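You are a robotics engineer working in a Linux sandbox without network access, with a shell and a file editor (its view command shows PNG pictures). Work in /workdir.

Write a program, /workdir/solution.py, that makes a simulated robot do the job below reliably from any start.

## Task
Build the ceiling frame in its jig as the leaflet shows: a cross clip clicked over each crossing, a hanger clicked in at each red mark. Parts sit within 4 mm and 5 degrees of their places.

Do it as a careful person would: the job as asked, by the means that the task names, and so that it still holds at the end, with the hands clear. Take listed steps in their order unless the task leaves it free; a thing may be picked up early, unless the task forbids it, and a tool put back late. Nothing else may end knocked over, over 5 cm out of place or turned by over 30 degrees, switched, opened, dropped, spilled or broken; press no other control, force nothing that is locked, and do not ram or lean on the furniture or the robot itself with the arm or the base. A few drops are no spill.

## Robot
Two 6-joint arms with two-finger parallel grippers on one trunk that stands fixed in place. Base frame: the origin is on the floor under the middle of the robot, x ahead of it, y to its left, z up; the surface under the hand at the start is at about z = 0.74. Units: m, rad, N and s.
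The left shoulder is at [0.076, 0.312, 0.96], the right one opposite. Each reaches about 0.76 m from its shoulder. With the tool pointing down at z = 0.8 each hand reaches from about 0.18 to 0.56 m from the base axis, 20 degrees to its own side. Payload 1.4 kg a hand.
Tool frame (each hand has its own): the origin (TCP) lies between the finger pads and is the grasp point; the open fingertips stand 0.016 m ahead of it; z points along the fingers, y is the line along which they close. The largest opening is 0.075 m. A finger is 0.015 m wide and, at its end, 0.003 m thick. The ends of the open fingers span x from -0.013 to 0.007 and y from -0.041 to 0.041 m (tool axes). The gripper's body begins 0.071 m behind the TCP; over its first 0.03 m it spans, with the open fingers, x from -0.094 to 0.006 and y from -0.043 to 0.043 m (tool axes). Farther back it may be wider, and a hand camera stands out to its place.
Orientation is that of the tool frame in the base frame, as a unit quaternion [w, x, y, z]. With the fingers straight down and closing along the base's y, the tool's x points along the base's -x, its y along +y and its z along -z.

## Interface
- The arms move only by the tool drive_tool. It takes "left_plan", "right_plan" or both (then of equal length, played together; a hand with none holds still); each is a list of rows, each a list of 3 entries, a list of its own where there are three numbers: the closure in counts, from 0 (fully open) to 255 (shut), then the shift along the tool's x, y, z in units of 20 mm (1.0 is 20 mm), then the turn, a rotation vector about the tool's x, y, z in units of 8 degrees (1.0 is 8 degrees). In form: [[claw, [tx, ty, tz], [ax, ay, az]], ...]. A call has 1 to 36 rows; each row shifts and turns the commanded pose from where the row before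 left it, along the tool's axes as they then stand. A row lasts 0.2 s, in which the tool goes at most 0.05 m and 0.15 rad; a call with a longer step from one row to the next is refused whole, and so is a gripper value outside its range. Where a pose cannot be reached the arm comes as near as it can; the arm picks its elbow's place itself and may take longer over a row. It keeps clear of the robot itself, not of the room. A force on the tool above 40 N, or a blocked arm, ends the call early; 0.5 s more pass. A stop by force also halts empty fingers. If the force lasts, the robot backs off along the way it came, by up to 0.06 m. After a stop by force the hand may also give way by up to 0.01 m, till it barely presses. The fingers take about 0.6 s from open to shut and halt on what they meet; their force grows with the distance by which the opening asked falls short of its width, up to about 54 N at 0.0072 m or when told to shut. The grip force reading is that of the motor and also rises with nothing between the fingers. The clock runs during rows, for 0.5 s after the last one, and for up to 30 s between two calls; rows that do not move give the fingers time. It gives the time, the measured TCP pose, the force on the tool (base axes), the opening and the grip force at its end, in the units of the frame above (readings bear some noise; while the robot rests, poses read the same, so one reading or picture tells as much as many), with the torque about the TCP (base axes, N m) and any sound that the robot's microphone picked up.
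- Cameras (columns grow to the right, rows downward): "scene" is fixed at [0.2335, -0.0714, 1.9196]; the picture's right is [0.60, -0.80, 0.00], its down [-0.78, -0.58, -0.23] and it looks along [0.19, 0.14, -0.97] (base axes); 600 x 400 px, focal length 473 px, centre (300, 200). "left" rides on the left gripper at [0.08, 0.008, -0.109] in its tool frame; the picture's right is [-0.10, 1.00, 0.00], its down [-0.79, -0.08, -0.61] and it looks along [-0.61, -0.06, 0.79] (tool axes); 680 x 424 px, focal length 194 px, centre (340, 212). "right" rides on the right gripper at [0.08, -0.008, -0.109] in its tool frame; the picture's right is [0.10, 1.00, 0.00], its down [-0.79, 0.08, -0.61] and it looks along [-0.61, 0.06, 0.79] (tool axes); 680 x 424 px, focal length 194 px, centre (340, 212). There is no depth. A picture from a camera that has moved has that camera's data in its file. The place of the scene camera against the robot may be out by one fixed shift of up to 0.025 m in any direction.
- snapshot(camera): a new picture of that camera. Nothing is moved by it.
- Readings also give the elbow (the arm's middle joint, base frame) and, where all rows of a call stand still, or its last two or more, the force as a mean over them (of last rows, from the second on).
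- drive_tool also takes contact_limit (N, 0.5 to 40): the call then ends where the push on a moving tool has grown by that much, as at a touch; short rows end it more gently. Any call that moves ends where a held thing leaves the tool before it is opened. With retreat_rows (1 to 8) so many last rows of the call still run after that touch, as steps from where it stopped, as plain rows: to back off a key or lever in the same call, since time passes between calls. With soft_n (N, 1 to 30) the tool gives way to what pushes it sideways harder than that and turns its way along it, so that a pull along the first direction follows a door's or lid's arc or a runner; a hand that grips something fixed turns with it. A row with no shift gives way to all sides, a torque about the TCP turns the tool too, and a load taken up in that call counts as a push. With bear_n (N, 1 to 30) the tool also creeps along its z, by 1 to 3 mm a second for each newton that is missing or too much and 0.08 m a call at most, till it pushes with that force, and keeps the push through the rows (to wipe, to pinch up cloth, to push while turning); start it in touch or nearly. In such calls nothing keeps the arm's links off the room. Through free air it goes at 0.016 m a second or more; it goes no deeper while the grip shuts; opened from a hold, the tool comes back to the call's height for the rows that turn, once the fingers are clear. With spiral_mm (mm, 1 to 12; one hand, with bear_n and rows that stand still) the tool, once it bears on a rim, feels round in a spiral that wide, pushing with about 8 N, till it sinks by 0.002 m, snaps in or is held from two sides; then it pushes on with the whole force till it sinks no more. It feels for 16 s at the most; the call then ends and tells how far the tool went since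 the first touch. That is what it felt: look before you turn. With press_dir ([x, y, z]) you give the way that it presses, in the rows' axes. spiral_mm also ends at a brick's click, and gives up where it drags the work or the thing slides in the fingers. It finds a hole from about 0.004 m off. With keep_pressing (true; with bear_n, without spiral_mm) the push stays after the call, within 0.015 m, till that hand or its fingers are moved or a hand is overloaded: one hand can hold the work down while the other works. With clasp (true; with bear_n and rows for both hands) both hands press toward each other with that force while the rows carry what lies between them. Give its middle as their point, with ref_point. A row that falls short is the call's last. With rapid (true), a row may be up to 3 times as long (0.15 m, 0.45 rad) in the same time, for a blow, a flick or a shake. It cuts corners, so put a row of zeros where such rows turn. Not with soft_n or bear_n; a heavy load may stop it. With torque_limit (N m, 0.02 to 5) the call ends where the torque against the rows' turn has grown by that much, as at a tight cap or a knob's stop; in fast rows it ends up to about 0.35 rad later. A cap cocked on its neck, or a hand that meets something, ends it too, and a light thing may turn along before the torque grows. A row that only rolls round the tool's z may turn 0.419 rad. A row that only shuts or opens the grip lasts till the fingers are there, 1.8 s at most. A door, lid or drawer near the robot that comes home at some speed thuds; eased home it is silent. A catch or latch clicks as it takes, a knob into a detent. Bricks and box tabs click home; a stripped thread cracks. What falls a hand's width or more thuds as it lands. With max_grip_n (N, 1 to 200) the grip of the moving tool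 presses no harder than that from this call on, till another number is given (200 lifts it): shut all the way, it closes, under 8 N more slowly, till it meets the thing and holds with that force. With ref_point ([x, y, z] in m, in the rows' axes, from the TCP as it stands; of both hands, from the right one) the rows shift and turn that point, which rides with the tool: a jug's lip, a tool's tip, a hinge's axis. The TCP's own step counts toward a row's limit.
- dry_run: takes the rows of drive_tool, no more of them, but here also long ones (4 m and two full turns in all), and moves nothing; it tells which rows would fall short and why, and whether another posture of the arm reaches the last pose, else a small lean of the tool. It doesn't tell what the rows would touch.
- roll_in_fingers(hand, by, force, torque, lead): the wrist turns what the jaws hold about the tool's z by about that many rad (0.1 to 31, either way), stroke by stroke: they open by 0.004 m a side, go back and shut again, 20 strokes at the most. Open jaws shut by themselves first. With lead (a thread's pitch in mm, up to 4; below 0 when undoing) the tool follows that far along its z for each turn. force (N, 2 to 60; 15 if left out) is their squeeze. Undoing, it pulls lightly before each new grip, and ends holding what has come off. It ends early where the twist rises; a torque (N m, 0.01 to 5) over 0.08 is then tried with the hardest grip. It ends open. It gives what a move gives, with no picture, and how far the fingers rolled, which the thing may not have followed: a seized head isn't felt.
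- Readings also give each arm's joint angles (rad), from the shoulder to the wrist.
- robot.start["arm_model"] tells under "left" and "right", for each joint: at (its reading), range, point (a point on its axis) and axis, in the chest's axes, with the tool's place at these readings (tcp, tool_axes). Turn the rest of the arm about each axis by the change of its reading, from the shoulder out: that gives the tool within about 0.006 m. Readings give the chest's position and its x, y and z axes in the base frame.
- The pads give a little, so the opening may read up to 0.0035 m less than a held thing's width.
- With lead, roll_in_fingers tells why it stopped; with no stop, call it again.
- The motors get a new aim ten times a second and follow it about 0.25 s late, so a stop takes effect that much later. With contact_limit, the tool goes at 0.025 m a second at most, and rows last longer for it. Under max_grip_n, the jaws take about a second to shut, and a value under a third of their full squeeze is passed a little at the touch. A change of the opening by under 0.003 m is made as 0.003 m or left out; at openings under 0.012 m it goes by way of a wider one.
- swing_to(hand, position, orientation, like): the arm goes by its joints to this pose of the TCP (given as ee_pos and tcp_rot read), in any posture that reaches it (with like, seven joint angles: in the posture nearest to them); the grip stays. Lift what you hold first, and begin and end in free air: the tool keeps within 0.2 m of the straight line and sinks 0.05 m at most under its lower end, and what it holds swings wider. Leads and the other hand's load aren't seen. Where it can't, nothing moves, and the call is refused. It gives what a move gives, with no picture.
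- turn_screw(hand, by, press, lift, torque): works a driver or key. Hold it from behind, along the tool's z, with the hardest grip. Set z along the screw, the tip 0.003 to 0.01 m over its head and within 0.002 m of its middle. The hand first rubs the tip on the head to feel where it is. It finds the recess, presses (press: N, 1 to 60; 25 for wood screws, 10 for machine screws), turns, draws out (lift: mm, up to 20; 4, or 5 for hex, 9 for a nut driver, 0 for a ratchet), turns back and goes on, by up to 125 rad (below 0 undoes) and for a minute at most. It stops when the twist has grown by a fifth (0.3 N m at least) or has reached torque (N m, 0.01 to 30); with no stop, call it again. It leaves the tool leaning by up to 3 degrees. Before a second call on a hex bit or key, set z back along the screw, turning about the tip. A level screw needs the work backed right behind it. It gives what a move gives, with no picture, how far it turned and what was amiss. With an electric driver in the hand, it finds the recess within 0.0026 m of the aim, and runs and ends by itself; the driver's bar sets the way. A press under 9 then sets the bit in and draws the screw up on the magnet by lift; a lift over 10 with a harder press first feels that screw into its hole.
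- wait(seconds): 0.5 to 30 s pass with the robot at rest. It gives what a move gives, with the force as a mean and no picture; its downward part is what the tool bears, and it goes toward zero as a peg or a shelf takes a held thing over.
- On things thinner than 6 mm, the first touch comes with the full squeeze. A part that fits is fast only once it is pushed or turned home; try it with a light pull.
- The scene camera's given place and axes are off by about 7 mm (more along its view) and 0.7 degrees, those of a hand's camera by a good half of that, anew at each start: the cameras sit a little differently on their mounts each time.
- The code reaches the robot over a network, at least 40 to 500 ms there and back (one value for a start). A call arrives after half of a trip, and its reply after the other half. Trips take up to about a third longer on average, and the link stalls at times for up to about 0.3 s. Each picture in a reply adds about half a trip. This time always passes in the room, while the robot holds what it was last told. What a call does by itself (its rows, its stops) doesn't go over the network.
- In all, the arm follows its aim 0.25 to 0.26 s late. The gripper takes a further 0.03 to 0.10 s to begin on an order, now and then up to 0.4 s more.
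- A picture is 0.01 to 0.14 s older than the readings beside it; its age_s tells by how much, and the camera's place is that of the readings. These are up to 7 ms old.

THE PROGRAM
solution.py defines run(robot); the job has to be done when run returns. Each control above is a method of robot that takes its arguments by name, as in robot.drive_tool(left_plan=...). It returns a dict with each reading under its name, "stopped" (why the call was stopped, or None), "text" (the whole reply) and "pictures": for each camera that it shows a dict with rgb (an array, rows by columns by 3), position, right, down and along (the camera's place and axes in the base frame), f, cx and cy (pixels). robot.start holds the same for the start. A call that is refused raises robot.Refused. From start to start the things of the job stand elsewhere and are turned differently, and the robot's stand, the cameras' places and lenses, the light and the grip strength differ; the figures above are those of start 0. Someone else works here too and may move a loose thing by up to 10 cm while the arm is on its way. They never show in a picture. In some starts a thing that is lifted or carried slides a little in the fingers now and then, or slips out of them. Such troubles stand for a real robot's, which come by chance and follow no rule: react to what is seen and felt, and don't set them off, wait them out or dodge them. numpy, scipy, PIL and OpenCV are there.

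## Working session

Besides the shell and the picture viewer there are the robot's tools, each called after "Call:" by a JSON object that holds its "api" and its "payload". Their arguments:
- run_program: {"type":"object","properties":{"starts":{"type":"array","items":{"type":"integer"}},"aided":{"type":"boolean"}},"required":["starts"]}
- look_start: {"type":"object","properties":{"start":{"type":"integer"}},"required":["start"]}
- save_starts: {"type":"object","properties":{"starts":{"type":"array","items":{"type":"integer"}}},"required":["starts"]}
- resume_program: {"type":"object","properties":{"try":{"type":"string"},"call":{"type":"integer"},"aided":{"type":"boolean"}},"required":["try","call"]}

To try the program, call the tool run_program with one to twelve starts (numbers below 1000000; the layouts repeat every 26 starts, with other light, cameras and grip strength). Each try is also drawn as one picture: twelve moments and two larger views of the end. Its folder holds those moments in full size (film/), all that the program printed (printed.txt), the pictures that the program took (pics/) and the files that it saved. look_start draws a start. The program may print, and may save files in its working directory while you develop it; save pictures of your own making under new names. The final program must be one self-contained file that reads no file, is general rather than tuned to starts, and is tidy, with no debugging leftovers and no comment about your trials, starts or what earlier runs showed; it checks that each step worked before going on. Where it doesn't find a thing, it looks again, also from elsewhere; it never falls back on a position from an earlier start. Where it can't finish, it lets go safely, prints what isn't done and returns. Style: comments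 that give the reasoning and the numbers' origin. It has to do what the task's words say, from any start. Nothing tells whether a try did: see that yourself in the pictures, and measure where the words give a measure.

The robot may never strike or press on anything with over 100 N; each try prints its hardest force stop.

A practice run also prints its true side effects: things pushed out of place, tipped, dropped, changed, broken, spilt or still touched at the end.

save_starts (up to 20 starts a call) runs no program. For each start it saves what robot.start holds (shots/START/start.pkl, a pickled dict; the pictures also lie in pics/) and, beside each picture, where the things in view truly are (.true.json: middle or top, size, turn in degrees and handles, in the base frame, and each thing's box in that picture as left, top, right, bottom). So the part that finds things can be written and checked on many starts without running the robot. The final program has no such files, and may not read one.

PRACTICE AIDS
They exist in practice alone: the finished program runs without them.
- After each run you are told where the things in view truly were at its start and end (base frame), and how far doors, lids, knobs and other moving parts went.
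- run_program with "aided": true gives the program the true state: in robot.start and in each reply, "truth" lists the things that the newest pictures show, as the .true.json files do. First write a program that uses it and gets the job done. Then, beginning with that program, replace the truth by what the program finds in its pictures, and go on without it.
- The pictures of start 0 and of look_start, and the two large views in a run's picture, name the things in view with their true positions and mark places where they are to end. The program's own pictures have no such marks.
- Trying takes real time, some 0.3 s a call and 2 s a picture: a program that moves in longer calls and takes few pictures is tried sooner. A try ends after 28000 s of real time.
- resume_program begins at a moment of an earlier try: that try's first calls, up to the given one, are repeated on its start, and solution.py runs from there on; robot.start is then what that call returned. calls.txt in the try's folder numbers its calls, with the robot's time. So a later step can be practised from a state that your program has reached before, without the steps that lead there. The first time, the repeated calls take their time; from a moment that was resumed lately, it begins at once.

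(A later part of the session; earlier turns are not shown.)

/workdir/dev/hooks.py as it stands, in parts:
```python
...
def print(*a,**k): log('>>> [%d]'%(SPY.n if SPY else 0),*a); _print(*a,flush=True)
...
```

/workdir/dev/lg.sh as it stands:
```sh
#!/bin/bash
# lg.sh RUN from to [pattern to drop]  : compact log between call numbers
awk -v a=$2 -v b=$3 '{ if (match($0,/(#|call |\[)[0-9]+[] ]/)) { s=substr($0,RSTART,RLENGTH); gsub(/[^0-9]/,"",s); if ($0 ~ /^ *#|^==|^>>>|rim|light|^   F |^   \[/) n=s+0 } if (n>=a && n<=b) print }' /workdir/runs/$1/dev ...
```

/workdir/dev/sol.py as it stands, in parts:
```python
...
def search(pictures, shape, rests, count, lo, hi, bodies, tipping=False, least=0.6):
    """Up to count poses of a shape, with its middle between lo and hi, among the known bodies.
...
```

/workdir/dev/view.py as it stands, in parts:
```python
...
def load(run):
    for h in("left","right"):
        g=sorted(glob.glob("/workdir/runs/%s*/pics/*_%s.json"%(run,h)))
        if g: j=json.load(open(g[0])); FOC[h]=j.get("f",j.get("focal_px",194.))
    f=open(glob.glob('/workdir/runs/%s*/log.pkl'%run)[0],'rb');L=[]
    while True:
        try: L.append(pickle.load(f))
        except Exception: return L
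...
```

```bash
cd /workdir/dev && export OMP_NUM_THREADS=1 OPENBLAS_NUM_THREADS=1; cat > t_rim.py <<'EOF'
from view import *
import re,os
for run in sys.argv[1:]:
    L=load(run); calls={r[1]:r for r in L if r[0]=='call'}
    txt=open('/workdir/runs/%s/dev.txt'%run).read().split('\n')
    att=0; aim=None; lean_=None
    print('=====',run)
    for l in txt:
        if l.startswith('picking'): pk=l
        if l.startswith('to seat'): att=0; lean_=l
        if l.startswith('  aim'): aim=l
        m=re.match(r'\s+rim 28 \[(\d+)\] \[(.*?)\] \[(.*?)\]',l)
        if m:
            n=int(m[1]); 
            if n>800: break
            e=np.array(m[2].split(),float)
            def rel(n):
                tr=calls[n][4].get('truth')
                if not tr: return None
                cl=[t for t in tr if t['name'][0]=='g' and t['centre'][2]>.78]; lo=[t for t in tr if t['name'][0]=='l' and t['centre'][2]>.77]; sh=[t for t in tr if t['name'][0]=='s']
                if not cl or not lo: return None
                c=cl[0]; l_=min(lo,key=lambda t:abs(t['centre'][0]-c['centre'][0])); s=min(sh,key=lambda t:abs(t['centre'][1]-c['centre'][1]))
                return '%3.0f %3.0f z%3.0f yaw %3.0f tilt %d'%((c['centre'][0]-l_['centre'][0])*1e3,(c['centre'][1]-s['centre'][1])*1e3,(c['centre'][2]-.775)*1e3,(c['yaw']-l_['yaw']+180)%180-90,c['tilt'])
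            a=np.array(re.search(r'\[(.*?)\]',aim)[1].split(),float)
            print(n,pk.split()[2][0],pk[pk.rindex('['):].replace(' ',''),lean_.split()[-1],'att',att,'est %4.1f %4.1f %4.1f yaw %4.1f'%(a[0],a[1],a[2]+35.7,a[5]),'| true',rel(n-1),'| end',rel(n),'| est',e,'PASS' if e[2]<25.2 else '')
            att+=1
EOF
python t_rim.py 016_start1 016_start2 016_start3 016_start7 016_start10 016_start22 2>&1 | cut -c1-200
```

```text
===== 016_start1
190 l [0.0.21.] 30 att 0 est  0.1  1.4 38.1 yaw  0.5 | true None | end None | est [-0.7  4.8 15.3] PASS
241 l [0.0.21.] 2 att 0 est -0.7 -1.1 34.2 yaw  0.1 | true None | end None | est [-0.5  0.6 14.9] PASS
264 l [0.0.27.] 30 att 0 est  0.5 -1.2 35.0 yaw -0.6 | true None | end None | est [-4.1  2.3 17.1] PASS
309 r [0.0.21.] 6 att 0 est -0.5 -0.9 34.9 yaw -0.3 | true None | end None | est [-1.7  1.2 29.9] 
315 r [0.0.21.] 6 att 1 est -0.3  0.8 38.7 yaw  0.1 | true None | end None | est [ 0.9  0.6 30.1] 
320 r [0.0.21.] 6 att 2 est -0.4  1.4 36.8 yaw  0.4 | true None | end None | est [-0.7  0.5 29.9] 
323 r [0.0.21.] 6 att 3 est  0.5 -0.5 36.7 yaw -0.4 | true None | end None | est [ 0.7  0.4 29.6] 
326 r [0.0.21.] 6 att 4 est  0.1  0.5 34.4 yaw  0.1 | true None | end None | est [-4.1 -0.  30.2] 
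352 r [0.0.26.] 16 att 0 est -1.5  0.3 34.8 yaw  0.3 | true None | end None | est [-3.2 -1.4  8.9] PASS
399 l [0.0.27.] 22 att 0 est  0.6 -0.0 34.8 yaw  0.2 | true None | end None | est [ 1.6  0.5 28.4] 
408 l [0.0.27.] 22 att 1 est -0.5 -1.1 33.8 yaw  0.3 | true None | end None | est [ 1.4  0.7 28.4] 
411 l [0.0.27.] 22 att 2 est -1.0 -0.2 35.1 yaw -0.3 | true None | end None | est [ 0.4  2.2 27.3] 
414 l [0.0.27.] 22 att 3 est  0.4  0.3 37.5 yaw -0.1 | true None | end None | est [ 0.9 -0.4 28.2] 
417 l [0.0.27.] 22 att 4 est -0.5 -1.2 36.6 yaw  0.1 | true None | end None | est [ 1.   0.7 28.4] 
445 l [0.0.21.] 1 att 0 est  0.8 -0.5 35.1 yaw -0.2 | true None | end None | est [-2.7 -0.7 10.8] PASS
504 l [0.0.21.] 5 att 0 est -1.2  0.7 35.1 yaw  0.3 | true None | end None | est [-0.9  0.1 15. ] PASS
===== 016_start2
171 l [0.0.27.] 30 att 0 est  0.2 -0.3 35.7 yaw  1.5 | true  -4   0 z 50 yaw   2 tilt 29 | end   0   4 z 33 yaw   0 tilt 30 | est [ 2.5  3.7 17.5] PASS
177 l [0.0.27.] 30 att 1 est -1.2  0.4 35.7 yaw  0.6 | true  -1   0 z 51 yaw   0 tilt 32 | end   1   6 z 32 yaw   0 tilt 30 | est [-0.3  6.4 16.5] PASS
217 l [0.0.27.] 30 att 0 est  0.8  0.1 34.6 yaw -0.2 | true -28   0 z 22 yaw  -1 tilt 17 | end None | est [-0.6  0.8 17.3] PASS
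280 l [0.0.21.] 1 att 0 est  0.9  0.2 35.1 yaw  0.3 | true   0   1 z 35 yaw  -1 tilt 1 | end   0   3 z 15 yaw  -1 tilt 2 | est [-1.4  1.4 15.1] PASS
332 l [0.0.27.] 37 att 0 est -0.5 -1.0 35.9 yaw -0.2 | true  -4   0 z 46 yaw  -1 tilt 21 | end   2   4 z 31 yaw   0 tilt 22 | est [ 3.6  1.1 20.8] PASS
342 l [0.0.27.] 37 att 1 est -1.8 -0.1 35.8 yaw -0.2 | true  -7   3 z 46 yaw   2 tilt 21 | end -11   9 z 19 yaw   1 tilt 20 | est [-7.1  7.   9. ] PASS
353 l [0.0.27.] 37 att 2 est -1.6 -1.0 36.6 yaw  0.2 | true  10   4 z 47 yaw   6 tilt 20 | end   8  13 z 21 yaw   5 tilt 19 | est [-5.9  7.7 10.2] PASS
359 l [0.0.27.] 37 att 3 est -0.4 -0.5 36.1 yaw -0.5 | true  12   5 z 47 yaw   6 tilt 20 | end   8  12 z 21 yaw   5 tilt 19 | est [-6.   7.2 10.5] PASS
373 l [0.0.27.] 37 att 4 est -1.6  0.4 35.1 yaw  0.3 | true  -3   3 z 45 yaw   5 tilt 21 | end   4   5 z 30 yaw   5 tilt 21 | est [ 3.2  1.1 20.2] PASS
406 r [0.0.21.] 2 att 0 est  1.2  0.1 35.8 yaw -0.0 | true   1   1 z 36 yaw   1 tilt 2 | end   0   1 z 14 yaw   1 tilt 1 | est [-0.1  1.4 14.1] PASS
451 l [0.0.21.] 1 att 0 est  0.1 -0.4 36.8 yaw  0.0 | true  -1   0 z 37 yaw  -1 tilt 1 | end   0   3 z 14 yaw   0 tilt 2 | est [-1.6  0.7 13.8] PASS
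457 l [0.0.21.] 1 att 1 est  0.5 -0.3 32.7 yaw  0.5 | true   0   1 z 33 yaw  -1 tilt 1 | end   0   2 z 23 yaw  -1 tilt 1 | est [ 0.8  0.6 22.7] PASS
518 l [0.0.21.] 13 att 0 est  0.1 -0.4 36.0 yaw  0.2 | true  -1  -1 z 35 yaw  -1 tilt 2 | end   0   1 z 17 yaw  -1 tilt 2 | est [ 0.8  2.  17.8] PASS
579 l [0.0.21.] 2 att 0 est -0.2 -0.2 36.7 yaw -0.5 | true   0   0 z 37 yaw  -1 tilt 2 | end   0   0 z 17 yaw  -1 tilt 1 | est [-0.9 -1.3 16.4] PASS
625 l [0.0.21.] 14 att 0 est -0.5  0.5 33.7 yaw  0.0 | true  -2  -2 z 33 yaw  -1 tilt 2 | end   0   0 z 14 yaw  -1 tilt 2 | est [ 1.   2.1 15.8] PASS
695 l [0.0.21.] 1 att 0 est  0.0 -0.2 35.8 yaw  0.2 | true   5   0 z 36 yaw   1 tilt 1 | end   3   1 z 13 yaw   0 tilt 2 | est [-1.9  0.5 12.6] PASS
===== 016_start3
195 l [0.0.21.] 1 att 0 est -0.7  1.4 35.6 yaw -0.2 | true  -1   2 z 37 yaw  -1 tilt 4 | end  -1   3 z 15 yaw  -1 tilt 3 | est [-0.9  2.3 13.8] PASS
230 l [0.0.21.] 2 att 0 est  0.0 -0.7 35.8 yaw  0.1 | true   0   1 z 37 yaw   0 tilt 2 | end  -3   5 z 29 yaw   0 tilt 3 | est [-2.1  3.  27.2] 
233 l [0.0.21.] 2 att 1 est -0.8 -1.1 37.7 yaw -0.4 | true  -1   0 z 38 yaw   0 tilt 2 | end   3   3 z 29 yaw   1 tilt 2 | est [ 1.4  0.5 27.8] 
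238 l [0.0.21.] 2 att 2 est -0.0  1.2 36.1 yaw  0.1 | true   1   2 z 37 yaw   1 tilt 3 | end   0   2 z 17 yaw   1 tilt 2 | est [-1.4 -0.  17.3] PASS
297 l [0.0.21.] 9 att 0 est  0.2 -0.6 34.2 yaw  0.2 | true  -1   0 z 36 yaw   0 tilt 4 | end  -1   0 z 19 yaw   0 tilt 3 | est [-0.3 -2.  17.4] PASS
305 l [0.0.21.] 9 att 1 est -0.8  0.4 35.4 yaw  0.3 | true  -2   2 z 37 yaw   0 tilt 3 | end  -3   1 z 29 yaw  -1 tilt 4 | est [ 0.3 -0.5 26.8] 
308 l [0.0.21.] 9 att 2 est -0.0 -1.1 35.6 yaw -0.2 | true  -2   0 z 37 yaw  -1 tilt 3 | end   0   0 z 20 yaw   0 tilt 3 | est [ 0.1 -1.7 18.6] PASS
339 r [0.0.21.] 6 att 0 est  0.5 -0.0 36.4 yaw  0.2 | true   0   0 z 35 yaw   1 tilt 2 | end  -1   3 z 29 yaw   1 tilt 2 | est [-0.2  2.7 29.2] 
344 r [0.0.21.] 6 att 1 est  0.8 -1.0 35.5 yaw  0.0 | true   0  -1 z 34 yaw   1 tilt 2 | end   0   0 z 29 yaw   1 tilt 2 | est [ 1.2 -1.2 29.2] 
347 r [0.0.21.] 6 att 2 est  0.6 -0.3 36.3 yaw -0.3 | true   1   0 z 35 yaw   0 tilt 2 | end   0   1 z 20 yaw   1 tilt 2 | est [-0.6  0.6 21.1] PASS
368 r [0.0.21.] 14 att 0 est  1.4  1.0 38.0 yaw -0.2 | true   0   1 z 38 yaw   1 tilt 1 | end   0   0 z 11 yaw   1 tilt 3 | est [ 0.4 -0.9 12.1] PASS
411 l [0.0.21.] 1 att 0 est  0.5 -0.4 34.0 yaw -0.2 | true  -1   1 z 35 yaw  -1 tilt 1 | end  -1   4 z 15 yaw  -1 tilt 2 | est [-0.7  1.3 15. ] PASS
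===== 016_start7
168 l [0.0.21.] 14 att 0 est  0.0  0.2 35.6 yaw -0.2 | true   0  -1 z 36 yaw  -2 tilt 2 | end   0   3 z 16 yaw  -1 tilt 3 | est [-0.4  2.9 16.7] PASS
191 l [0.0.21.] 14 att 0 est -0.7 -0.4 38.6 yaw  0.6 | true  -1  -1 z 39 yaw  -1 tilt 2 | end   0   1 z 19 yaw  -1 tilt 1 | est [-1.2  0.6 18.6] PASS
214 l [0.0.21.] 10 att 0 est  1.2  0.4 37.5 yaw  0.0 | true   1   0 z 39 yaw   0 tilt 3 | end  -1   0 z 29 yaw   0 tilt 4 | est [-0.9 -0.9 26.8] 
217 l [0.0.21.] 10 att 1 est  0.1 -0.4 36.8 yaw  0.0 | true   1   0 z 37 yaw   0 tilt 3 | end   0   2 z 17 yaw   0 tilt 1 | est [-2.1  1.2 17.3] PASS
240 l [0.0.21.] 17 att 0 est -0.4 -1.8 37.7 yaw  0.1 | true   0  -1 z 39 yaw   0 tilt 2 | end   0   0 z 12 yaw   0 tilt 2 | est [-0.6 -1.4 11.7] PASS
249 l [0.0.21.] 17 att 1 est  1.7 -0.1 36.5 yaw  0.1 | true   2   0 z 37 yaw   0 tilt 4 | end   0  -1 z 12 yaw   0 tilt 2 | est [-0.8 -1.9 11. ] PASS
271 l [0.0.21.] 22 att 0 est -0.3  1.4 39.4 yaw  0.2 | true   0   1 z 39 yaw  -1 tilt 2 | end  -1   3 z 14 yaw  -1 tilt 2 | est [-0.4  3.1 13.8] PASS
311 l [0.0.21.] 1 att 0 est  0.1  0.9 38.5 yaw -0.5 | true   0   1 z 38 yaw  -1 tilt 1 | end   0   3 z 17 yaw   0 tilt 2 | est [-2.   2.2 17.1] PASS
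===== 016_start10
485 l [0.0.21.] 21 att 0 est -0.3 -1.7 37.5 yaw  0.2 | true  -1  -4 z 37 yaw  -1 tilt 2 | end   0   5 z 14 yaw  -1 tilt 2 | est [-0.9  5.9 13.9] PASS
510 l [0.0.27.] 23 att 0 est -0.2  0.7 34.6 yaw  0.1 | true   3   0 z 33 yaw   0 tilt 0 | end   4   2 z 27 yaw   0 tilt 2 | est [ 1.   0.3 28.2] 
513 l [0.0.27.] 23 att 1 est  0.6 -1.4 37.1 yaw  0.8 | true   3  -2 z 34 yaw   0 tilt 2 | end   4   1 z 27 yaw  -1 tilt 3 | est [ 0.1  0.2 28.6] 
516 l [0.0.27.] 23 att 2 est -1.3  0.9 36.4 yaw -0.4 | true   3   0 z 33 yaw  -1 tilt 3 | end   0   3 z 13 yaw   0 tilt 3 | est [-4.3  3.6 16.7] PASS
522 l [0.0.27.] 23 att 3 est -0.3 -1.3 33.6 yaw  0.3 | true   2  -2 z 32 yaw   0 tilt 0 | end   4   1 z 27 yaw  -1 tilt 1 | est [ 0.9  0.5 28.3] 
525 l [0.0.27.] 23 att 4 est -0.9  0.7 36.8 yaw  0.1 | true   3   0 z 34 yaw   0 tilt 1 | end   0   3 z 14 yaw   0 tilt 3 | est [-4.7  2.7 16.1] PASS
549 l [0.0.27.] 23 att 0 est -1.6  0.4 35.4 yaw  0.2 | true   0   0 z 35 yaw   0 tilt 1 | end   3   0 z 28 yaw   0 tilt 1 | est [ 1.5 -1.2 27.8] 
552 l [0.0.27.] 23 att 1 est  0.8 -0.3 37.4 yaw  0.0 | true   2  -1 z 36 yaw   0 tilt 1 | end  -1   1 z 16 yaw   0 tilt 1 | est [-2.1  1.9 17.6] PASS
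575 l [0.0.27.] 37 att 0 est  0.9  0.2 37.7 yaw  0.5 | true   4   0 z 38 yaw   0 tilt 1 | end   3   1 z 28 yaw  -1 tilt 0 | est [-0.1  0.5 26.8] 
580 l [0.0.27.] 37 att 1 est -0.1  1.4 35.9 yaw  0.5 | true   2   1 z 36 yaw   0 tilt 0 | end   6   2 z 28 yaw  -1 tilt 0 | est [ 2.9  1.  26.8] 
586 l [0.0.27.] 37 att 2 est -0.4  0.6 35.5 yaw -0.0 | true   2   1 z 36 yaw  -1 tilt 0 | end   4   2 z 28 yaw  -1 tilt 0 | est [ 1.1  1.3 26.7] 
589 l [0.0.27.] 37 att 3 est -0.4  0.0 35.4 yaw -0.2 | true   3   0 z 36 yaw  -1 tilt 0 | end   6   1 z 28 yaw  -1 tilt 0 | est [ 2.2  0.7 26.3] 
597 l [0.0.27.] 37 att 4 est  0.1 -0.5 36.8 yaw -0.0 | true   3   0 z 37 yaw  -1 tilt 0 | end   1   8 z 11 yaw  -1 tilt 2 | est [-3.9  6.6 10.4] PASS
626 l [0.0.21.] 2 att 0 est -0.1 -0.7 36.1 yaw  0.1 | true   0   0 z 38 yaw  -1 tilt 2 | end   0   0 z 12 yaw  -1 tilt 2 | est [-1.3 -1.1 10.6] PASS
673 l [0.0.21.] 14 att 0 est -0.8  1.6 36.7 yaw  0.2 | true  -2   0 z 37 yaw  -1 tilt 3 | end  -1   0 z 29 yaw  -2 tilt 1 | est [ 0.4  1.3 27.2] 
676 l [0.0.21.] 14 att 1 est -0.4 -0.2 32.8 yaw -0.5 | true  -1   0 z 33 yaw  -2 tilt 2 | end   1   1 z 12 yaw  -1 tilt 2 | est [-0.9 -0.1 12.5] PASS
===== 016_start22
247 l [0.0.21.] 2 att 0 est  0.7 -0.2 39.2 yaw  0.6 | true  -1  -1 z 39 yaw   0 tilt 2 | end   0   1 z 15 yaw  -1 tilt 2 | est [ 0.8  1.  15.4] PASS
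297 r [0.0.21.] 6 att 0 est -0.8 -0.9 34.9 yaw  0.2 | true  -1   1 z 34 yaw   1 tilt 3 | end  -2   2 z 29 yaw   1 tilt 2 | est [ 0.1 -0.7 29.7] 
300 r [0.0.21.] 6 att 1 est  0.7  0.6 36.7 yaw  0.2 | true   0   2 z 35 yaw   1 tilt 2 | end  -2   3 z 29 yaw   1 tilt 2 | est [-0.8  1.3 30.2] 
303 r [0.0.21.] 6 att 2 est  0.2 -0.8 34.5 yaw -0.3 | true   0   1 z 33 yaw   1 tilt 3 | end  -1   1 z 29 yaw   1 tilt 2 | est [ 0.6 -1.1 29. ] 
306 r [0.0.21.] 6 att 3 est -0.3  0.4 37.0 yaw  0.2 | true  -1   2 z 36 yaw   1 tilt 2 | end  -2   3 z 29 yaw   1 tilt 2 | est [-1.4  1.1 29.7] 
309 r [0.0.21.] 6 att 4 est -0.2 -0.7 34.0 yaw -0.0 | true  -1   1 z 33 yaw   1 tilt 3 | end   1   0 z 13 yaw   1 tilt 3 | est [ 0.2 -2.4 14.9] PASS
377 r [0.0.21.] 21 att 0 est  0.5 -1.1 35.4 yaw -0.1 | true  -1   1 z 35 yaw   1 tilt 3 | end  -3   3 z 29 yaw   1 tilt 2 | est [-1.2  0.4 26.4] 
380 r [0.0.21.] 21 att 1 est -1.1  0.2 36.6 yaw  0.1 | true  -2   2 z 36 yaw   1 tilt 3 | end  -2   5 z 29 yaw   1 tilt 3 | est [-1.5  2.  28.1] 
383 r [0.0.21.] 21 att 2 est -0.3  1.4 37.7 yaw  0.3 | true  -2   3 z 37 yaw   1 tilt 3 | end  -3   4 z 29 yaw   1 tilt 2 | est [-0.   0.9 29.1] 
386 r [0.0.21.] 21 att 3 est  0.3 -0.9 34.8 yaw -0.4 | true  -1   1 z 34 yaw   1 tilt 3 | end  -3   4 z 29 yaw   1 tilt 2 | est [-1.4  1.  28.5] 
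389 r [0.0.21.] 21 att 4 est  0.4 -0.8 34.0 yaw -0.0 | true  -1   1 z 33 yaw   1 tilt 3 | end  -3   3 z 29 yaw   1 tilt 2 | est [-1.  -0.1 28.1] 
468 l [0.0.21.] 16 att 0 est  0.0  0.1 36.1 yaw  0.0 | true  -1   1 z 36 yaw   0 tilt 4 | end  -1  -1 z 15 yaw   0 tilt 3 | est [-0.9 -2.9 15.1] PASS
476 l [0.0.21.] 16 att 1 est -0.6 -0.8 35.6 yaw  0.2 | true  -1   1 z 36 yaw   0 tilt 5 | end  -2   6 z 30 yaw  -1 tilt 6 | est [-0.8  3.3 28.8] 
479 l [0.0.21.] 16 att 2 est  0.7 -0.7 36.5 yaw  0.8 | true  -1   2 z 37 yaw  -1 tilt 5 | end   1   1 z 15 yaw  -1 tilt 7 | est [ 1.2 -2.2 14.9] PASS
487 l [0.0.21.] 16 att 3 est  0.4 -0.3 34.5 yaw -0.7 | true   1   1 z 34 yaw  -1 tilt 3 | end   0  -1 z 17 yaw   0 tilt 4 | est [-0.1 -1.8 17. ] PASS
495 l [0.0.21.] 16 att 4 est -1.2  0.1 35.2 yaw  0.4 | true  -2   3 z 37 yaw   0 tilt 11 | end   0   1 z 16 yaw   0 tilt 10 | est [-0.8 -3.2 15.1] PASS
521 l [0.0.21.] 1 att 0 est  1.5 -0.0 39.0 yaw  0.2 | true   1   0 z 39 yaw  -1 tilt 2 | end  -4   2 z 28 yaw  -1 tilt 1 | est [-2.3  0.7 28. ] 
526 l [0.0.21.] 1 att 1 est  0.1  0.7 33.9 yaw  0.2 | true  -1   1 z 34 yaw  -1 tilt 2 | end   0   0 z 20 yaw  -1 tilt 1 | est [-0.3 -1.5 18.8] PASS
584 l [0.0.21.] 1 att 0 est  1.0 -0.1 36.8 yaw  0.4 | true   0   0 z 37 yaw  -1 tilt 2 | end   0   1 z 17 yaw  -1 tilt 2 | est [ 1.1  0.  18.1] PASS
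639 l [0.0.21.] 11 att 0 est  1.1 -0.9 39.2 yaw -0.1 | true   0  -1 z 40 yaw   0 tilt 4 | end   0   0 z 19 yaw   0 tilt 2 | est [ 0.7 -1.2 18.6] PASS
```

```bash
cd /workdir/dev && export OMP_NUM_THREADS=1 OPENBLAS_NUM_THREADS=1; python view.py 016_start22 246r:270,190,430,300 246:270,190,430,300 341r:270,190,430,300 341:270,190,430,300 296r:270,190,430,300 296:270,190,430,300
```

```text
(no output)
```

View /workdir/v/a.png

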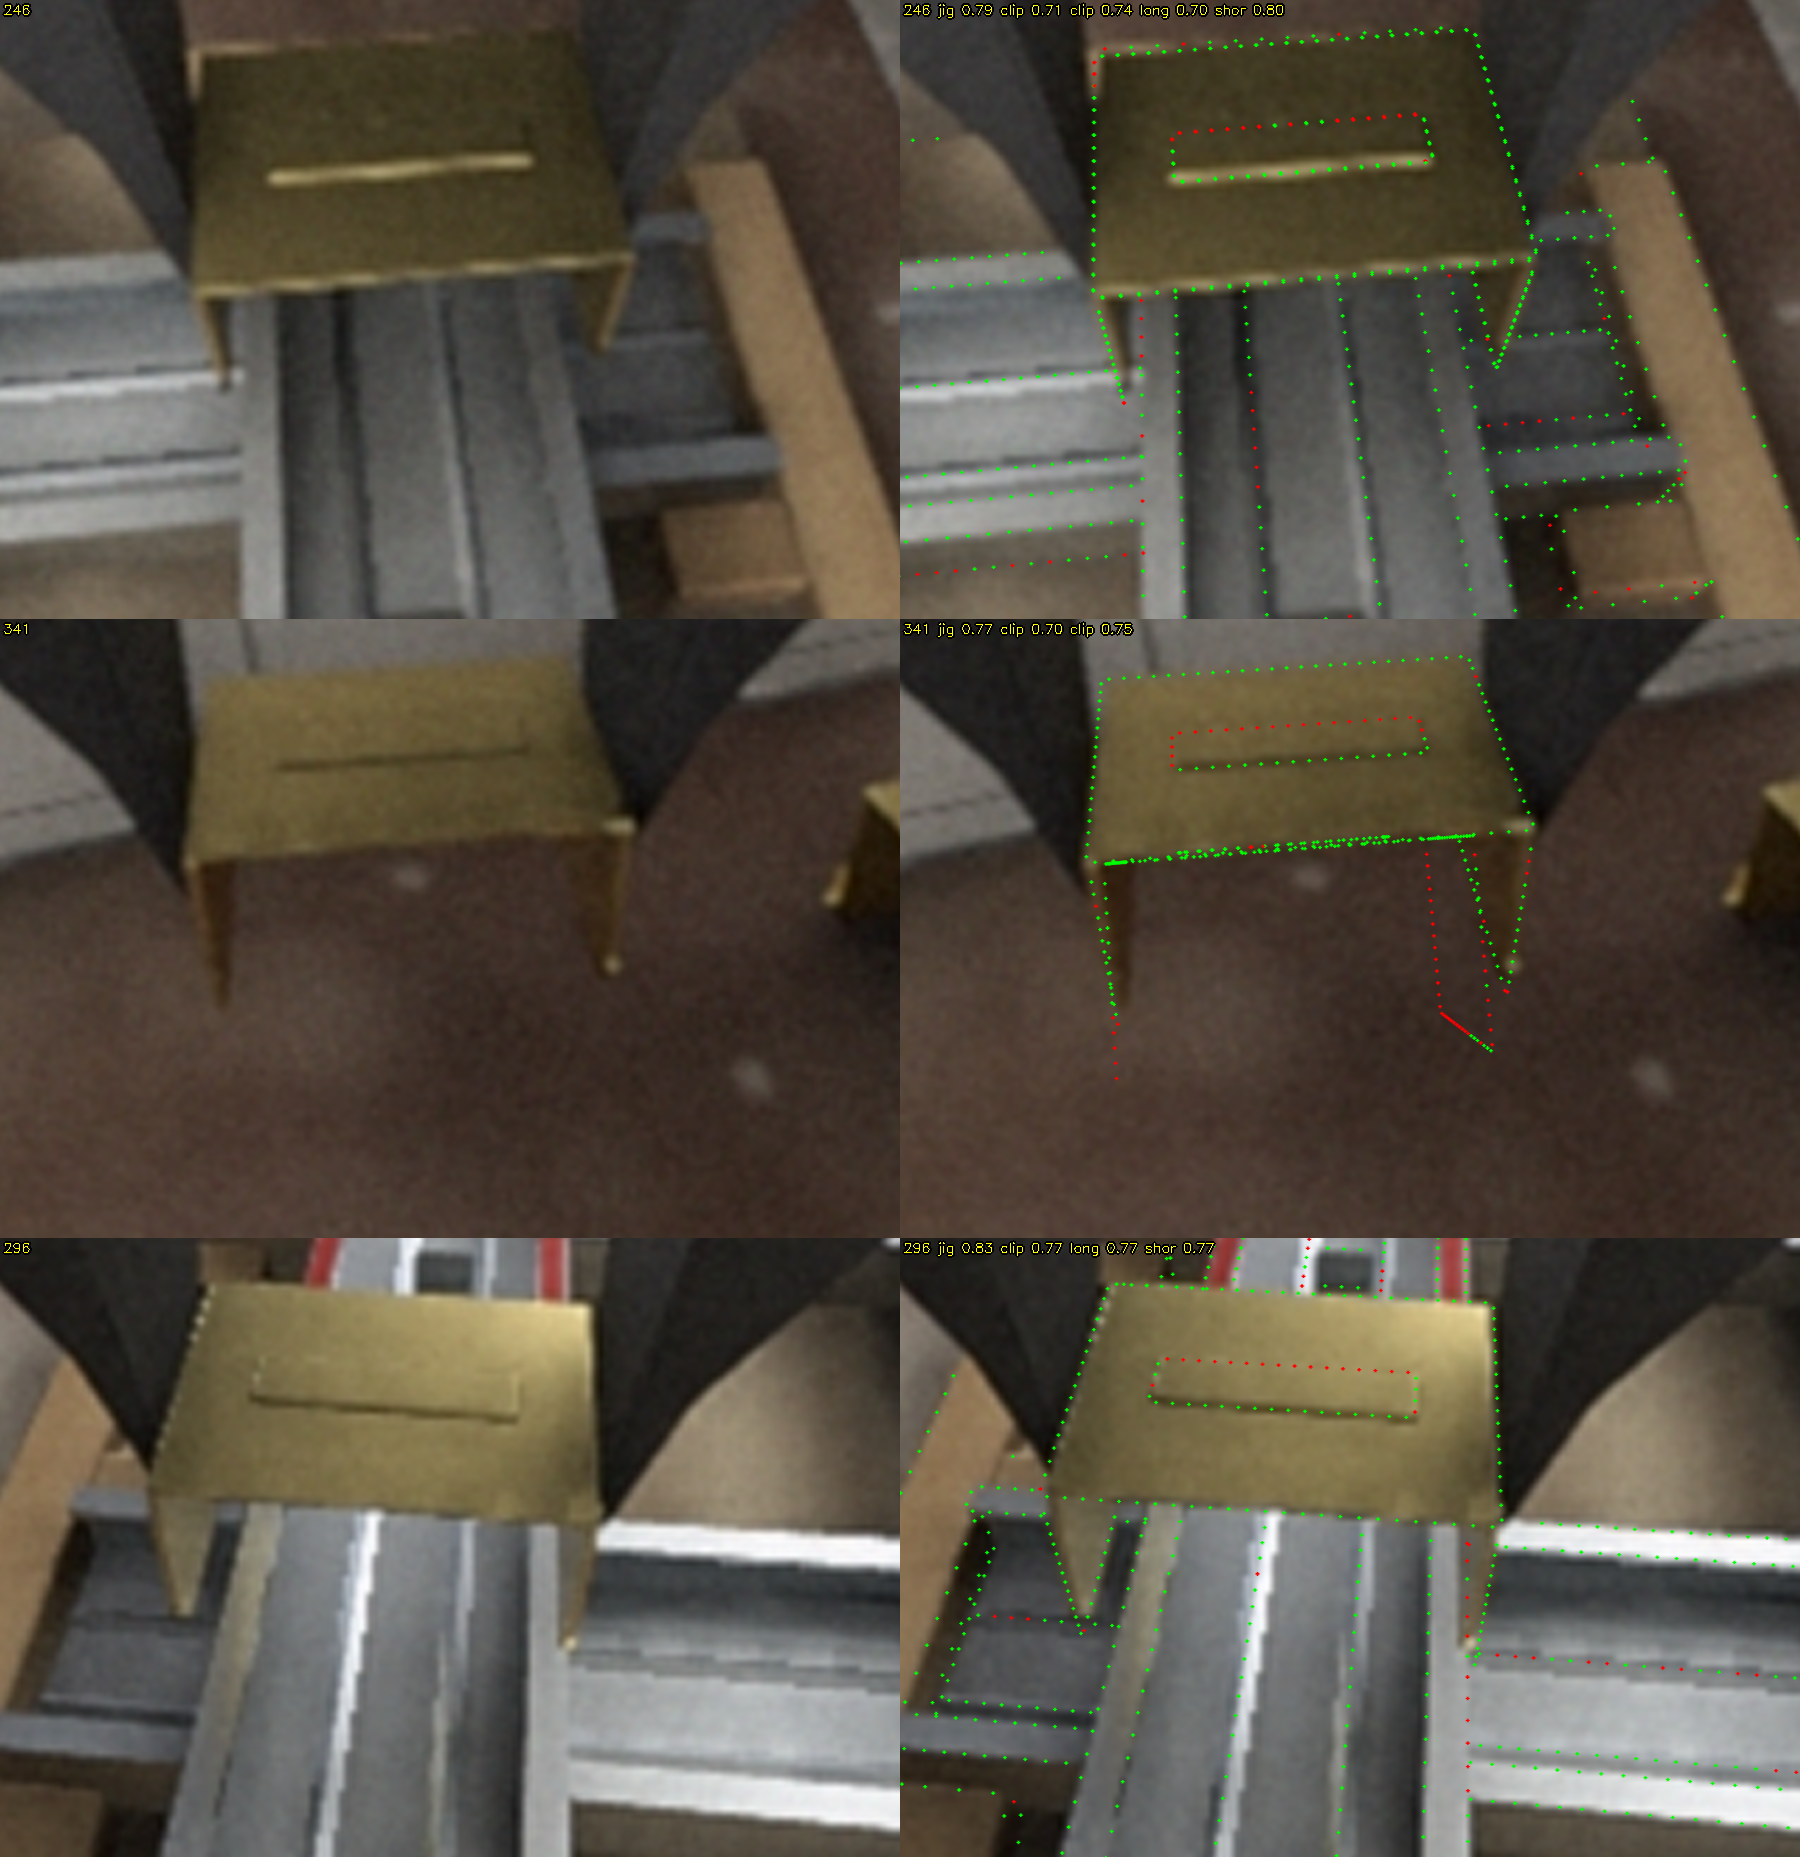

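```bash
cd /workdir && dev/lg.sh 016_start6 120 215 | head -120
```

```text
 #122 held short  sc 0.75 seen 0.55 odd 1.6 [-0.6 -0.4 -0.8] [0.2 0.2 -0.2]
picked 0.0466 [0.3 -0.1 -1.8 0.1 0.5 0.1]
to seat [0. -125. 12.] up 1.0 lean 7
 #124 held short  sc 0.81 seen 0.55 odd 0.6 [0. -0.4 -0.4] [-0.6 0.1 -0.]
 aim [-3.6 0.1 1.1 -0.1 0. 0.] worst 3.6 1.2 seat [0. 0.]
 #126 held short  sc 0.81 seen 0.55 odd 0.3 [-0. -0. -0.] [-0.3 0. 0.]
 aim [-0.2 -0.2 0.3 -0.1 0.3 -0.3] worst 0.9 1.0 seat [0. 0.]
== call 126 t 263 : aimed, seated 2/15
 rim 10 [127] [0.1 -0.5 1.8] [-0.4 0.2 0.2] F [1.3 -0.5 1.1] M [-0.05 -0.02 -0.08] 0.0466
 light [128] [-0.6 -0.6 -0.5] [-0.4 0.2 0.2] F [-0.2 0.1 3.6] M [-0.05 -0.03 -0.01] 0.0466
 #129 held short  sc 0.82 seen 0.52 odd 0.4 [0.4 0. 0.9] [0.2 -0.8 -0.]
 seen [0.7 -0.1 1.1 -0.3 -0.8 0.1] 0.8 2.8
 #133 part short  sc 0.86 seen 0.67 odd 1.2 [0.2 -0.1 0.6] [-0.2 -0.1 0.2]
 inspect [0.6 0.9]
== call 133 t 273 : advanced, seated 3/15
picking long  right [0.435, -0.217, 0.749] lean 15 [0. 0. 12.]
 #137 part long  sc 0.89 seen 0.59 odd 2.4 [-0.5 3.2 -1.8] [0.2 0.2 -0.1]
 #137 part long  sc 0.83 seen 0.58 odd 1.9 [1.6 2.3 -0.8] [0.3 -0.1 0.]
 #137 part hanger sc 0.91 seen 0.17 odd 2.1 [1.6 3.8 -0.4] [-0. -0. -0.3]
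 #137 part hanger sc 0.90 seen 0.20 odd 2.1 [0.1 3.6 -0.8] [-0. 0.1 -0.6]
 #137 part hanger sc 0.88 seen 0.72 odd 2.9 [1.9 4.9 -1.3] [-0. -0. -0.4]
 #139 part long  sc 0.88 seen 0.56 odd 2.8 [0.6 0.8 -2.1] [0.3 -0.1 -0.1]
 #144 held long  sc 0.86 seen 0.49 odd 1.1 [0.6 0.7 0.1] [0.2 -0.2 -0.1]
picked 0.0466 [2.5 0.2 -2.6 0.4 -0.6 0.3]
to seat [-60. 0. 30.] up 1.0 lean 14
 #146 held long  sc 0.78 seen 0.53 odd 1.3 [-0.1 0.1 -6.6] [-0. 0.1 0.1]
 aim [1. -3.4 -11.2 -0.9 0.6 0.3] worst 4.0 14.2 seat [0. 0.]
 #149 held long  sc 0.78 seen 0.53 odd 0.2 [-0.1 -0.1 -0.1] [0. 0.1 0.]
 aim [-0.5 0.1 1.6 0.2 -0.4 -0.1] worst 0.9 2.2 seat [0. 0.]
== call 149 t 305 : aimed, seated 3/15
 rim 10 [150] [-0.2 3.7 4.2] [0.7 0.4 0.2] F [-2.8 -5.5 1.8] M [0.31 0.1 0.06] 0.0466
 light [151] [-0.8 4.2 4.2] [0.6 0.2 0.3] F [-2.6 -3.9 4.] M [-0.01 0.11 0.05] 0.0466
 #152 held long  sc 0.76 seen 0.50 odd 0.7 [0. 1.1 0.2] [1.4 -0.1 0.]
 seen [-0.7 5.8 5.2 2.1 0.1 0.3] 6.0 11.6
 #154 held long  sc 0.77 seen 0.50 odd 0.1 [0. -0.2 0.] [0.2 0.1 -0.]
 aim [-1.5 -1. -5.5 -0.2 0.5 -0.2] worst 2.2 6.3 seat [0. 0.]
 #157 held long  sc 0.76 seen 0.50 odd 0.3 [0.1 -0.4 0.1] [0. -0.2 -0.]
 aim [-0.9 -2.1 -2.1 -0.4 0. -0.2] worst 2.6 3.2 seat [0. 0.]
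 #159 held long  sc 0.76 seen 0.50 odd 0.2 [-0. 0.3 -0.1] [-0. 0.1 0.]
 aim [0.4 0.9 1.1 0.4 -0. 0.3] worst 1.6 2.3 seat [0. 0.]
== call 159 t 322 : aimed, seated 3/15
 rim 10 [160] [-1.2 0.4 1.] [-0.3 0. 0.] F [-2.7 -2.9 -0.8] M [0.2 0.01 0.02] 0.0466
 light [161] [-1.2 0.3 0.2] [-0.2 0.1 -0.] F [1.6 1.6 0.3] M [0.18 0.07 0.04] 0.0466
 #162 held long  sc 0.76 seen 0.50 odd 0.7 [-0.2 -0.1 -0.2] [0.5 0.6 0.1]
 seen [-1. 0.3 -0.1 0.2 0.6 -0.] 1.2 1.0
 #166 part long  sc 0.81 seen 0.58 odd 1.2 [-0.6 0. 0.1] [0. 0.4 -0.]
 inspect [0.7 0.3]
== call 166 t 332 : advanced, seated 4/15
picking long  left [0.496, -0.135, 0.749] lean 30 [40. 0. 12.]
 #170 part long  sc 0.76 seen 0.67 odd 1.6 [-1.4 -1.7 -0.8] [-0.2 0.2 0.2]
 #172 part long  sc 0.75 seen 0.68 odd 1.7 [0.8 0.5 -1.1] [-0.2 0.1 0.2]
 #176 held long  sc 0.73 seen 0.66 odd 0.9 [0.6 0.4 -0.7] [-0. 0.2 -0.1]
picked 0.0468 [-0.4 -0.1 -1.3 -0.1 -0.1 0.1]
to seat [60. 0. 30.] up 1.0 lean 30
 #178 held long  sc 0.69 seen 0.66 odd 0.1 [-0.1 -0.4 -0.3] [0. 0. -0.]
 #178 held long  sc 0.69 seen 0.66 odd 0.1 [-0.1 -0.4 -0.3] [0. 0.1 -0.]
 aim [-1.9 3.4 -1.7 1.2 0.8 -0.2] worst 4.4 5.6 seat [0. 0.]
 #181 held long  sc 0.66 seen 0.66 odd 0.2 [0. 0.2 0.1] [-0. -0.1 -0.]
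 #181 held long  sc 0.66 seen 0.66 odd 0.1 [0. 0.2 0.1] [-0. -0.1 -0.]
 aim [-1.3 0.4 -0.2 0.1 -0.1 -0.] worst 1.4 0.5 seat [0. 0.]
== call 181 t 366 : aimed, seated 4/15
 rim 10 [182] [-2. -0.8 -1.] [-0.3 0.3 -0.] F [0.6 0.5 0.4] M [-0.07 0.02 0.1] 0.0468
 light [183] [-2.3 -0.9 -1.3] [-0.2 0.4 -0.1] F [-0.7 -0.5 1.6] M [-0.02 0.08 0.] 0.0468
 #184 held long  sc 0.69 seen 0.66 odd 0.2 [-0. -0.4 0.1] [-0.2 -0. 0.]
 #184 held long  sc 0.69 seen 0.66 odd 0.0 [-0. -0.4 0.1] [-0.2 -0. 0.]
 seen [-0.6 -0.1 -0.5 -0.1 0.1 -0.1] 0.8 0.9
 #188 part long  sc 0.73 seen 0.68 odd 0.8 [-0.6 0.4 -0.5] [0. 0.1 0.]
 inspect [0.8 0.5]
== call 188 t 377 : advanced, seated 5/15
picking clip left [0.629, 0.238, 0.754] lean 23 [0. 0. 21.]
 #191 part clip sc 0.70 seen 0.71 odd 1.4 [0.4 -0.2 0.2] [-0. -0.5 -0.3]
 #191 part clip sc 0.75 seen 0.68 odd 2.3 [0. -0.4 -1.4] [-0.4 0.2 -0.4]
 #191 part clip sc 0.60 seen 0.85 odd 2.8 [0.1 -1.3 -0.8] [-0.2 -0.8 -1.]
 #193 part clip sc 0.68 seen 0.78 odd 2.6 [0.9 0.7 -0.9] [0.6 -0.3 0.5]
 #198 held clip sc 0.73 seen 0.79 odd 1.2 [0.4 0.7 -0.] [0.7 -1.1 -0.4]
picked 0.0511 [0.1 1.6 -3. 1.6 0.5 0.3]
to seat [-60. -125. 20.] up 1.0 lean 21
 #200 held clip sc 0.65 seen 0.80 odd 1.9 [0.9 1.4 0.2] [0.3 -1.3 1.7]
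 #200 held clip sc 0.66 seen 0.78 odd 2.6 [0.5 10.2 -12.] [34.9 -1.5 1.2]
 #200 part long  sc 0.74 seen 0.29 odd 0.5 [0.2 0.4 -0.2] [0.2 -0.3 -0.1]
 #200 part short  sc 0.75 seen 0.32 odd 0.9 [0.2 0.3 -1.] [-0.7 0.3 -0.1]
 aim [2.1 1.5 3.4 0.8 -1.5 1.6] worst 3.4 4.4 seat [-0.6 0.3]
 #202 held clip sc 0.68 seen 0.79 odd 1.1 [-0.4 -0.3 -0.1] [-0.2 0.7 -0.6]
 #202 held clip sc 0.68 seen 0.79 odd 0.6 [-0.5 -0.5 -0.1] [-0.3 0.8 -1.]
 #202 part long  sc 0.73 seen 0.28 odd 0.4 [0.1 -0.1 0.2] [0.2 -0.1 -0.1]
 #202 part short  sc 0.66 seen 0.37 odd 0.5 [0.2 0.1 0.1] [0.2 0.2 -0.2]
 aim [-0.9 -0.5 -0.1 -0. 0.7 -0.5] worst 1.3 0.4 seat [-0.7 0.5]
== call 202 t 404 : aimed, seated 5/15
 rim 28 [203] [0.2 2.8 15.6] [0.2 0.1 0.6] F [0.5 -0.4 1.] M [-0.02 -0.05 0.12] 0.0511
 rim 10 [204] [-0.5 0.8 2.6] [-0.2 0.4 0.9] F [-1. 0.4 3.2] M [-0.04 -0.09 0.18] 0.0511
 light [205] [-0.5 1. 2.] [-0.2 0.5 0.9] F [-0.5 0.3 4.9] M [0.01 -0.08 0.17] 0.0511
 #206 held clip sc 0.70 seen 0.61 odd 1.7 [-0.5 0.3 0.1] [-0. 0.9 -1.4]
 #206 held clip sc 0.89 seen 0.34 odd 2.9 [1.1 16.5 -8.2] [37.9 -0.3 0.6]
 seen [2. 18.7 -5.6 37.7 -0.4 1.7] 23.3 16.5
 #208 held clip sc 0.76 seen 0.79 odd 2.1 [-0.2 -2.5 1.4] [-2.9 0.2 2.4]
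 #208 part long  sc 0.66 seen 0.32 odd 4.3 [-2.2 1.8 5.1] [-2.5 0.4 -0.9]
 #208 part short  sc 0.61 seen 0.20 odd 1.2 [1. 1.3 0.6] [0.5 -0.5 0.1]
 aim [-0.7 -3.8 -0. -2.9 0.2 2.5] worst 5.1 1.0 seat [0. 1.7]
>>> [208] Trouble: a clip has slid in the fingers
to stopover [-82. 384. 0.] up 1.0 lean 56
 #212 held clip sc 0.62 seen 0.58 odd 1.0 [0.8 1.1 -0.5] [-1.7 1.3 0.2]
 #212 held clip sc 0.72 seen 0.81 odd 2.5 [9.1 11. -0.3] [0.4 1.1 1.3]
```

```bash
cd /workdir && dev/lg.sh 016_start2 1330 1560 "observe jig\|#.*part\|#.*held" | head -90
```

```text
== call 1330 t 2724 : advanced, seated 13/15
picking hanger left [0.332, 0.54, 0.793] lean 0 [0. 0. 60.]
picked 0.011 [-1.8 -0.2 -3.5 -0. 0.4 -0.4]
to seat [-60. -63. 31.] up 1.0 lean 0
 aim [-4.1 -3.9 7.5 -1.5 -0.4 -0.7] worst 5.9 8.1 seat [-0.6 0.5]
 aim [-0.7 1.4 0.1 -0.3 -0.5 -0.8] worst 1.9 0.3 seat [0. 0.]
== call 1344 t 2753 : aimed, seated 13/15
 rim 17 [1345] [-2.7 0.6 18.4] [-0.4 0.9 0.2] F [-0.4 -0.5 7.] M [-0.15 0.15 0.] 0.011
 aim [0.1 0.3 -2. -0. 0.4 0.] worst 0.3 2.2 seat [-0.8 0.6]
== call 1347 t 2760 : aimed, seated 13/15
 rim 17 [1348] [-0.6 1. 5.] [0. 0.7 -0.3] F [-0.7 0.2 -0.8] M [0.03 -0.03 0.04] 0.011
 rim 5 [1349] [0.2 0.2 3.8] [-0.2 0.1 -0.3] F [0.8 0.1 3.4] M [-0.03 0.06 -0.02] 0.011
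 light [1350] [0.3 0.4 3.5] [-0.3 0.2 -0.1] F [0.5 -0.8 4.7] M [-0.07 0.06 0.03] 0.011
 seen [0.4 1.7 4.1 -0.3 0.4 0.3] 1.8 4.3
 aim [0.1 -3.1 2.1 0.1 -0.1 -0.5] worst 3.3 2.1 seat [-1. 1.2]
 aim [-0.7 2.4 -1.4 0.1 0.4 -0.1] worst 2.5 1.5 seat [0. 0.]
 aim [0.6 -1.9 0.9 -0.1 0.1 0.2] worst 2.0 0.9 seat [-0.6 1.]
 aim [-0.4 0.9 -1.8 0.2 0.1 -0.1] worst 1.0 1.9 seat [0. 0.]
== call 1359 t 2782 : aimed, seated 13/15
 rim 17 [1360] [0.6 0.6 18.2] [0.3 -0.4 -0.3] F [0.2 0. 2.8] M [-0.08 -0.04 -0.03] 0.011
 aim [-0.5 0.3 -0.1 -0.2 -0.2 -0.1] worst 0.6 0.2 seat [0. 0.]
== call 1362 t 2789 : aimed, seated 13/15
 rim 17 [1363] [-1.9 -0.2 3.7] [-0.3 0.9 -0.3] F [-0.4 -0.3 -1.] M [-0.01 -0.04 -0.01] 0.011
 rim 5 [1364] [-1.3 -0.7 2.4] [-0.4 0.3 -0.1] F [0.9 -1. 5.8] M [-0.04 0.03 0.04] 0.011
 light [1365] [-1.8 -1. 2.3] [-0.4 0.5 -0.1] F [1. -0.2 4.9] M [-0.04 0.08 -0.01] 0.011
 seen [-0.3 1.6 3.9 -0.3 0.1 0.4] 1.8 4.1
 aim [0. -3.9 -0.6 -0. 0.2 -0.5] worst 4.0 0.7 seat [-0.9 0.2]
 aim [-1.2 1.2 -1.5 0. -0. -0.2] worst 1.8 1.5 seat [0. 0.]
== call 1370 t 2806 : aimed, seated 13/15
 rim 17 [1371] [-1. -0.6 4.4] [-0.2 0.5 0.2] F [1.1 -1.7 0.8] M [-0.02 -0.04 -0.01] 0.011
 rim 5 [1372] [0.7 1.1 3.7] [0.5 -0.4 -0.1] F [1.6 -1.1 4.] M [-0.05 0. 0.03] 0.011
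 light [1373] [0.5 0.9 3.4] [0.5 -0.4 -0.1] F [1.1 -1.7 5.4] M [-0.09 0.05 -0.01] 0.011
 seen [0.3 2.1 3.8 0.4 -0.3 0.2] 2.2 4.0
>>> [1375] Trouble: a hanger does not go in
to stopover [-45. 310. 0.] up 1.0 lean 2
== call 1385 t 2837 : advanced, seated 13/15
picking hanger left [0.393, 0.428, 0.793] lean 0 [0. 0. 60.]
picked 0.014 [0. 1.1 -0.1 -1.3 0.3 -0.7]
to seat [-60. -63. 31.] up 1.0 lean 1
 aim [-2.7 -0.8 4.6 -0. 0.4 -0.3] worst 3.0 4.8 seat [-0.5 0.7]
 aim [-0.3 -0.1 0.1 0.4 0.4 0.2] worst 0.4 0.3 seat [-0.6 0.5]
== call 1398 t 2861 : aimed, seated 13/15
 rim 17 [1399] [-0.1 -0.6 4.8] [-0.5 0.2 0.1] F [2. -1.9 -1.] M [-0.01 0.01 -0.05] 0.014
 rim 5 [1400] [0.2 -0.6 3.5] [-0.5 -0.1 -0.1] F [-0.3 -1.1 4.4] M [0.04 -0.01 -0.03] 0.014
 light [1401] [0.3 -0.5 3.4] [-0.5 -0.1 -0.1] F [0.1 -0.7 4.3] M [0.05 -0.01 0.] 0.014
 seen [0.6 0. 3. -0.7 -0.8 -0.2] 0.6 3.5
 F 8 [1403] [1.2 0.5 2.4] [-0.3 -0.5 -0.2] F [-1.3 1.4 8.9] M [0.04 -0.05 0.03] 0.014
 F 13 [1404] [1.1 0.8 1.8] [-0.1 -0.3 -0.] F [0. -0.2 13.3] M [-0.01 -0.01 0.07] 0.014
 [1405] heard: snap
 F 18 [1405] [1.2 1.3 0.2] [0. -0.3 -0.] F [-1.8 0.9 18.8] M [-0.05 -0.33 0.08] 0.014
== call 1408 t 2882 : advanced, seated 14/15
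rake hanger right [0.62 -0.34 0.75] 20.00000000000001 [-0.16 0. 0.]
== call 1437 t 2956 : found again, seated 14/15
 truth err [('l', 8), ('l', 10), ('s', 10), ('s', 10), ('s', 9), ('c', 8), ('c', 9), ('h', 12), ('h', 9), ('h', 11), ('c', 8), ('c', 10), ('c', 11), ('c', 12), ('h', 19)]
== call 1437 t 2956 : advanced, seated 14/15
rake hanger right [0.62 -0.35 0.75] 20.00000000000001 [-0.16 0. 0.]
== call 1464 t 3027 : found again, seated 14/15
 truth err [('l', 8), ('l', 10), ('s', 10), ('s', 10), ('s', 9), ('c', 8), ('c', 9), ('h', 12), ('h', 9), ('h', 11), ('c', 8), ('c', 10), ('c', 11), ('c', 12), ('h', 20)]
== call 1464 t 3027 : advanced, seated 14/15
rake hanger right [0.62 -0.35 0.75] 20.00000000000001 [-0.16 0. 0.]
== call 1491 t 3101 : found again, seated 14/15
 truth err [('l', 8), ('l', 10), ('s', 10), ('s', 10), ('s', 9), ('c', 8), ('c', 9), ('h', 12), ('h', 9), ('h', 11), ('c', 8), ('c', 10), ('c', 11), ('c', 12), ('h', 18)]
== call 1491 t 3101 : advanced, seated 14/15
rake hanger right [0.62 -0.34 0.75] 20.00000000000001 [-0.16 0. 0.]
== call 1519 t 3177 : found again, seated 14/15
 truth err [('l', 8), ('l', 10), ('s', 10), ('s', 10), ('s', 9), ('c', 8), ('c', 9), ('h', 12), ('h', 9), ('h', 11), ('c', 8), ('c', 10), ('c', 11), ('c', 12), ('h', 18)]
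== call 1519 t 3177 : advanced, seated 14/15
rake hanger right [0.62 -0.34 0.75] 20.00000000000001 [-0.16 0. 0.]
== call 1546 t 3250 : found again, seated 14/15
 truth err [('l', 8), ('l', 10), ('s', 10), ('s', 10), ('s', 9), ('c', 8), ('c', 9), ('h', 12), ('h', 9), ('h', 11), ('c', 8), ('c', 10), ('c', 11), ('c', 12), ('h', 17)]
== call 1546 t 3250 : advanced, seated 14/15
rake hanger right [0.62 -0.34 0.75] 20.00000000000001 [-0.16 0. 0.]
```

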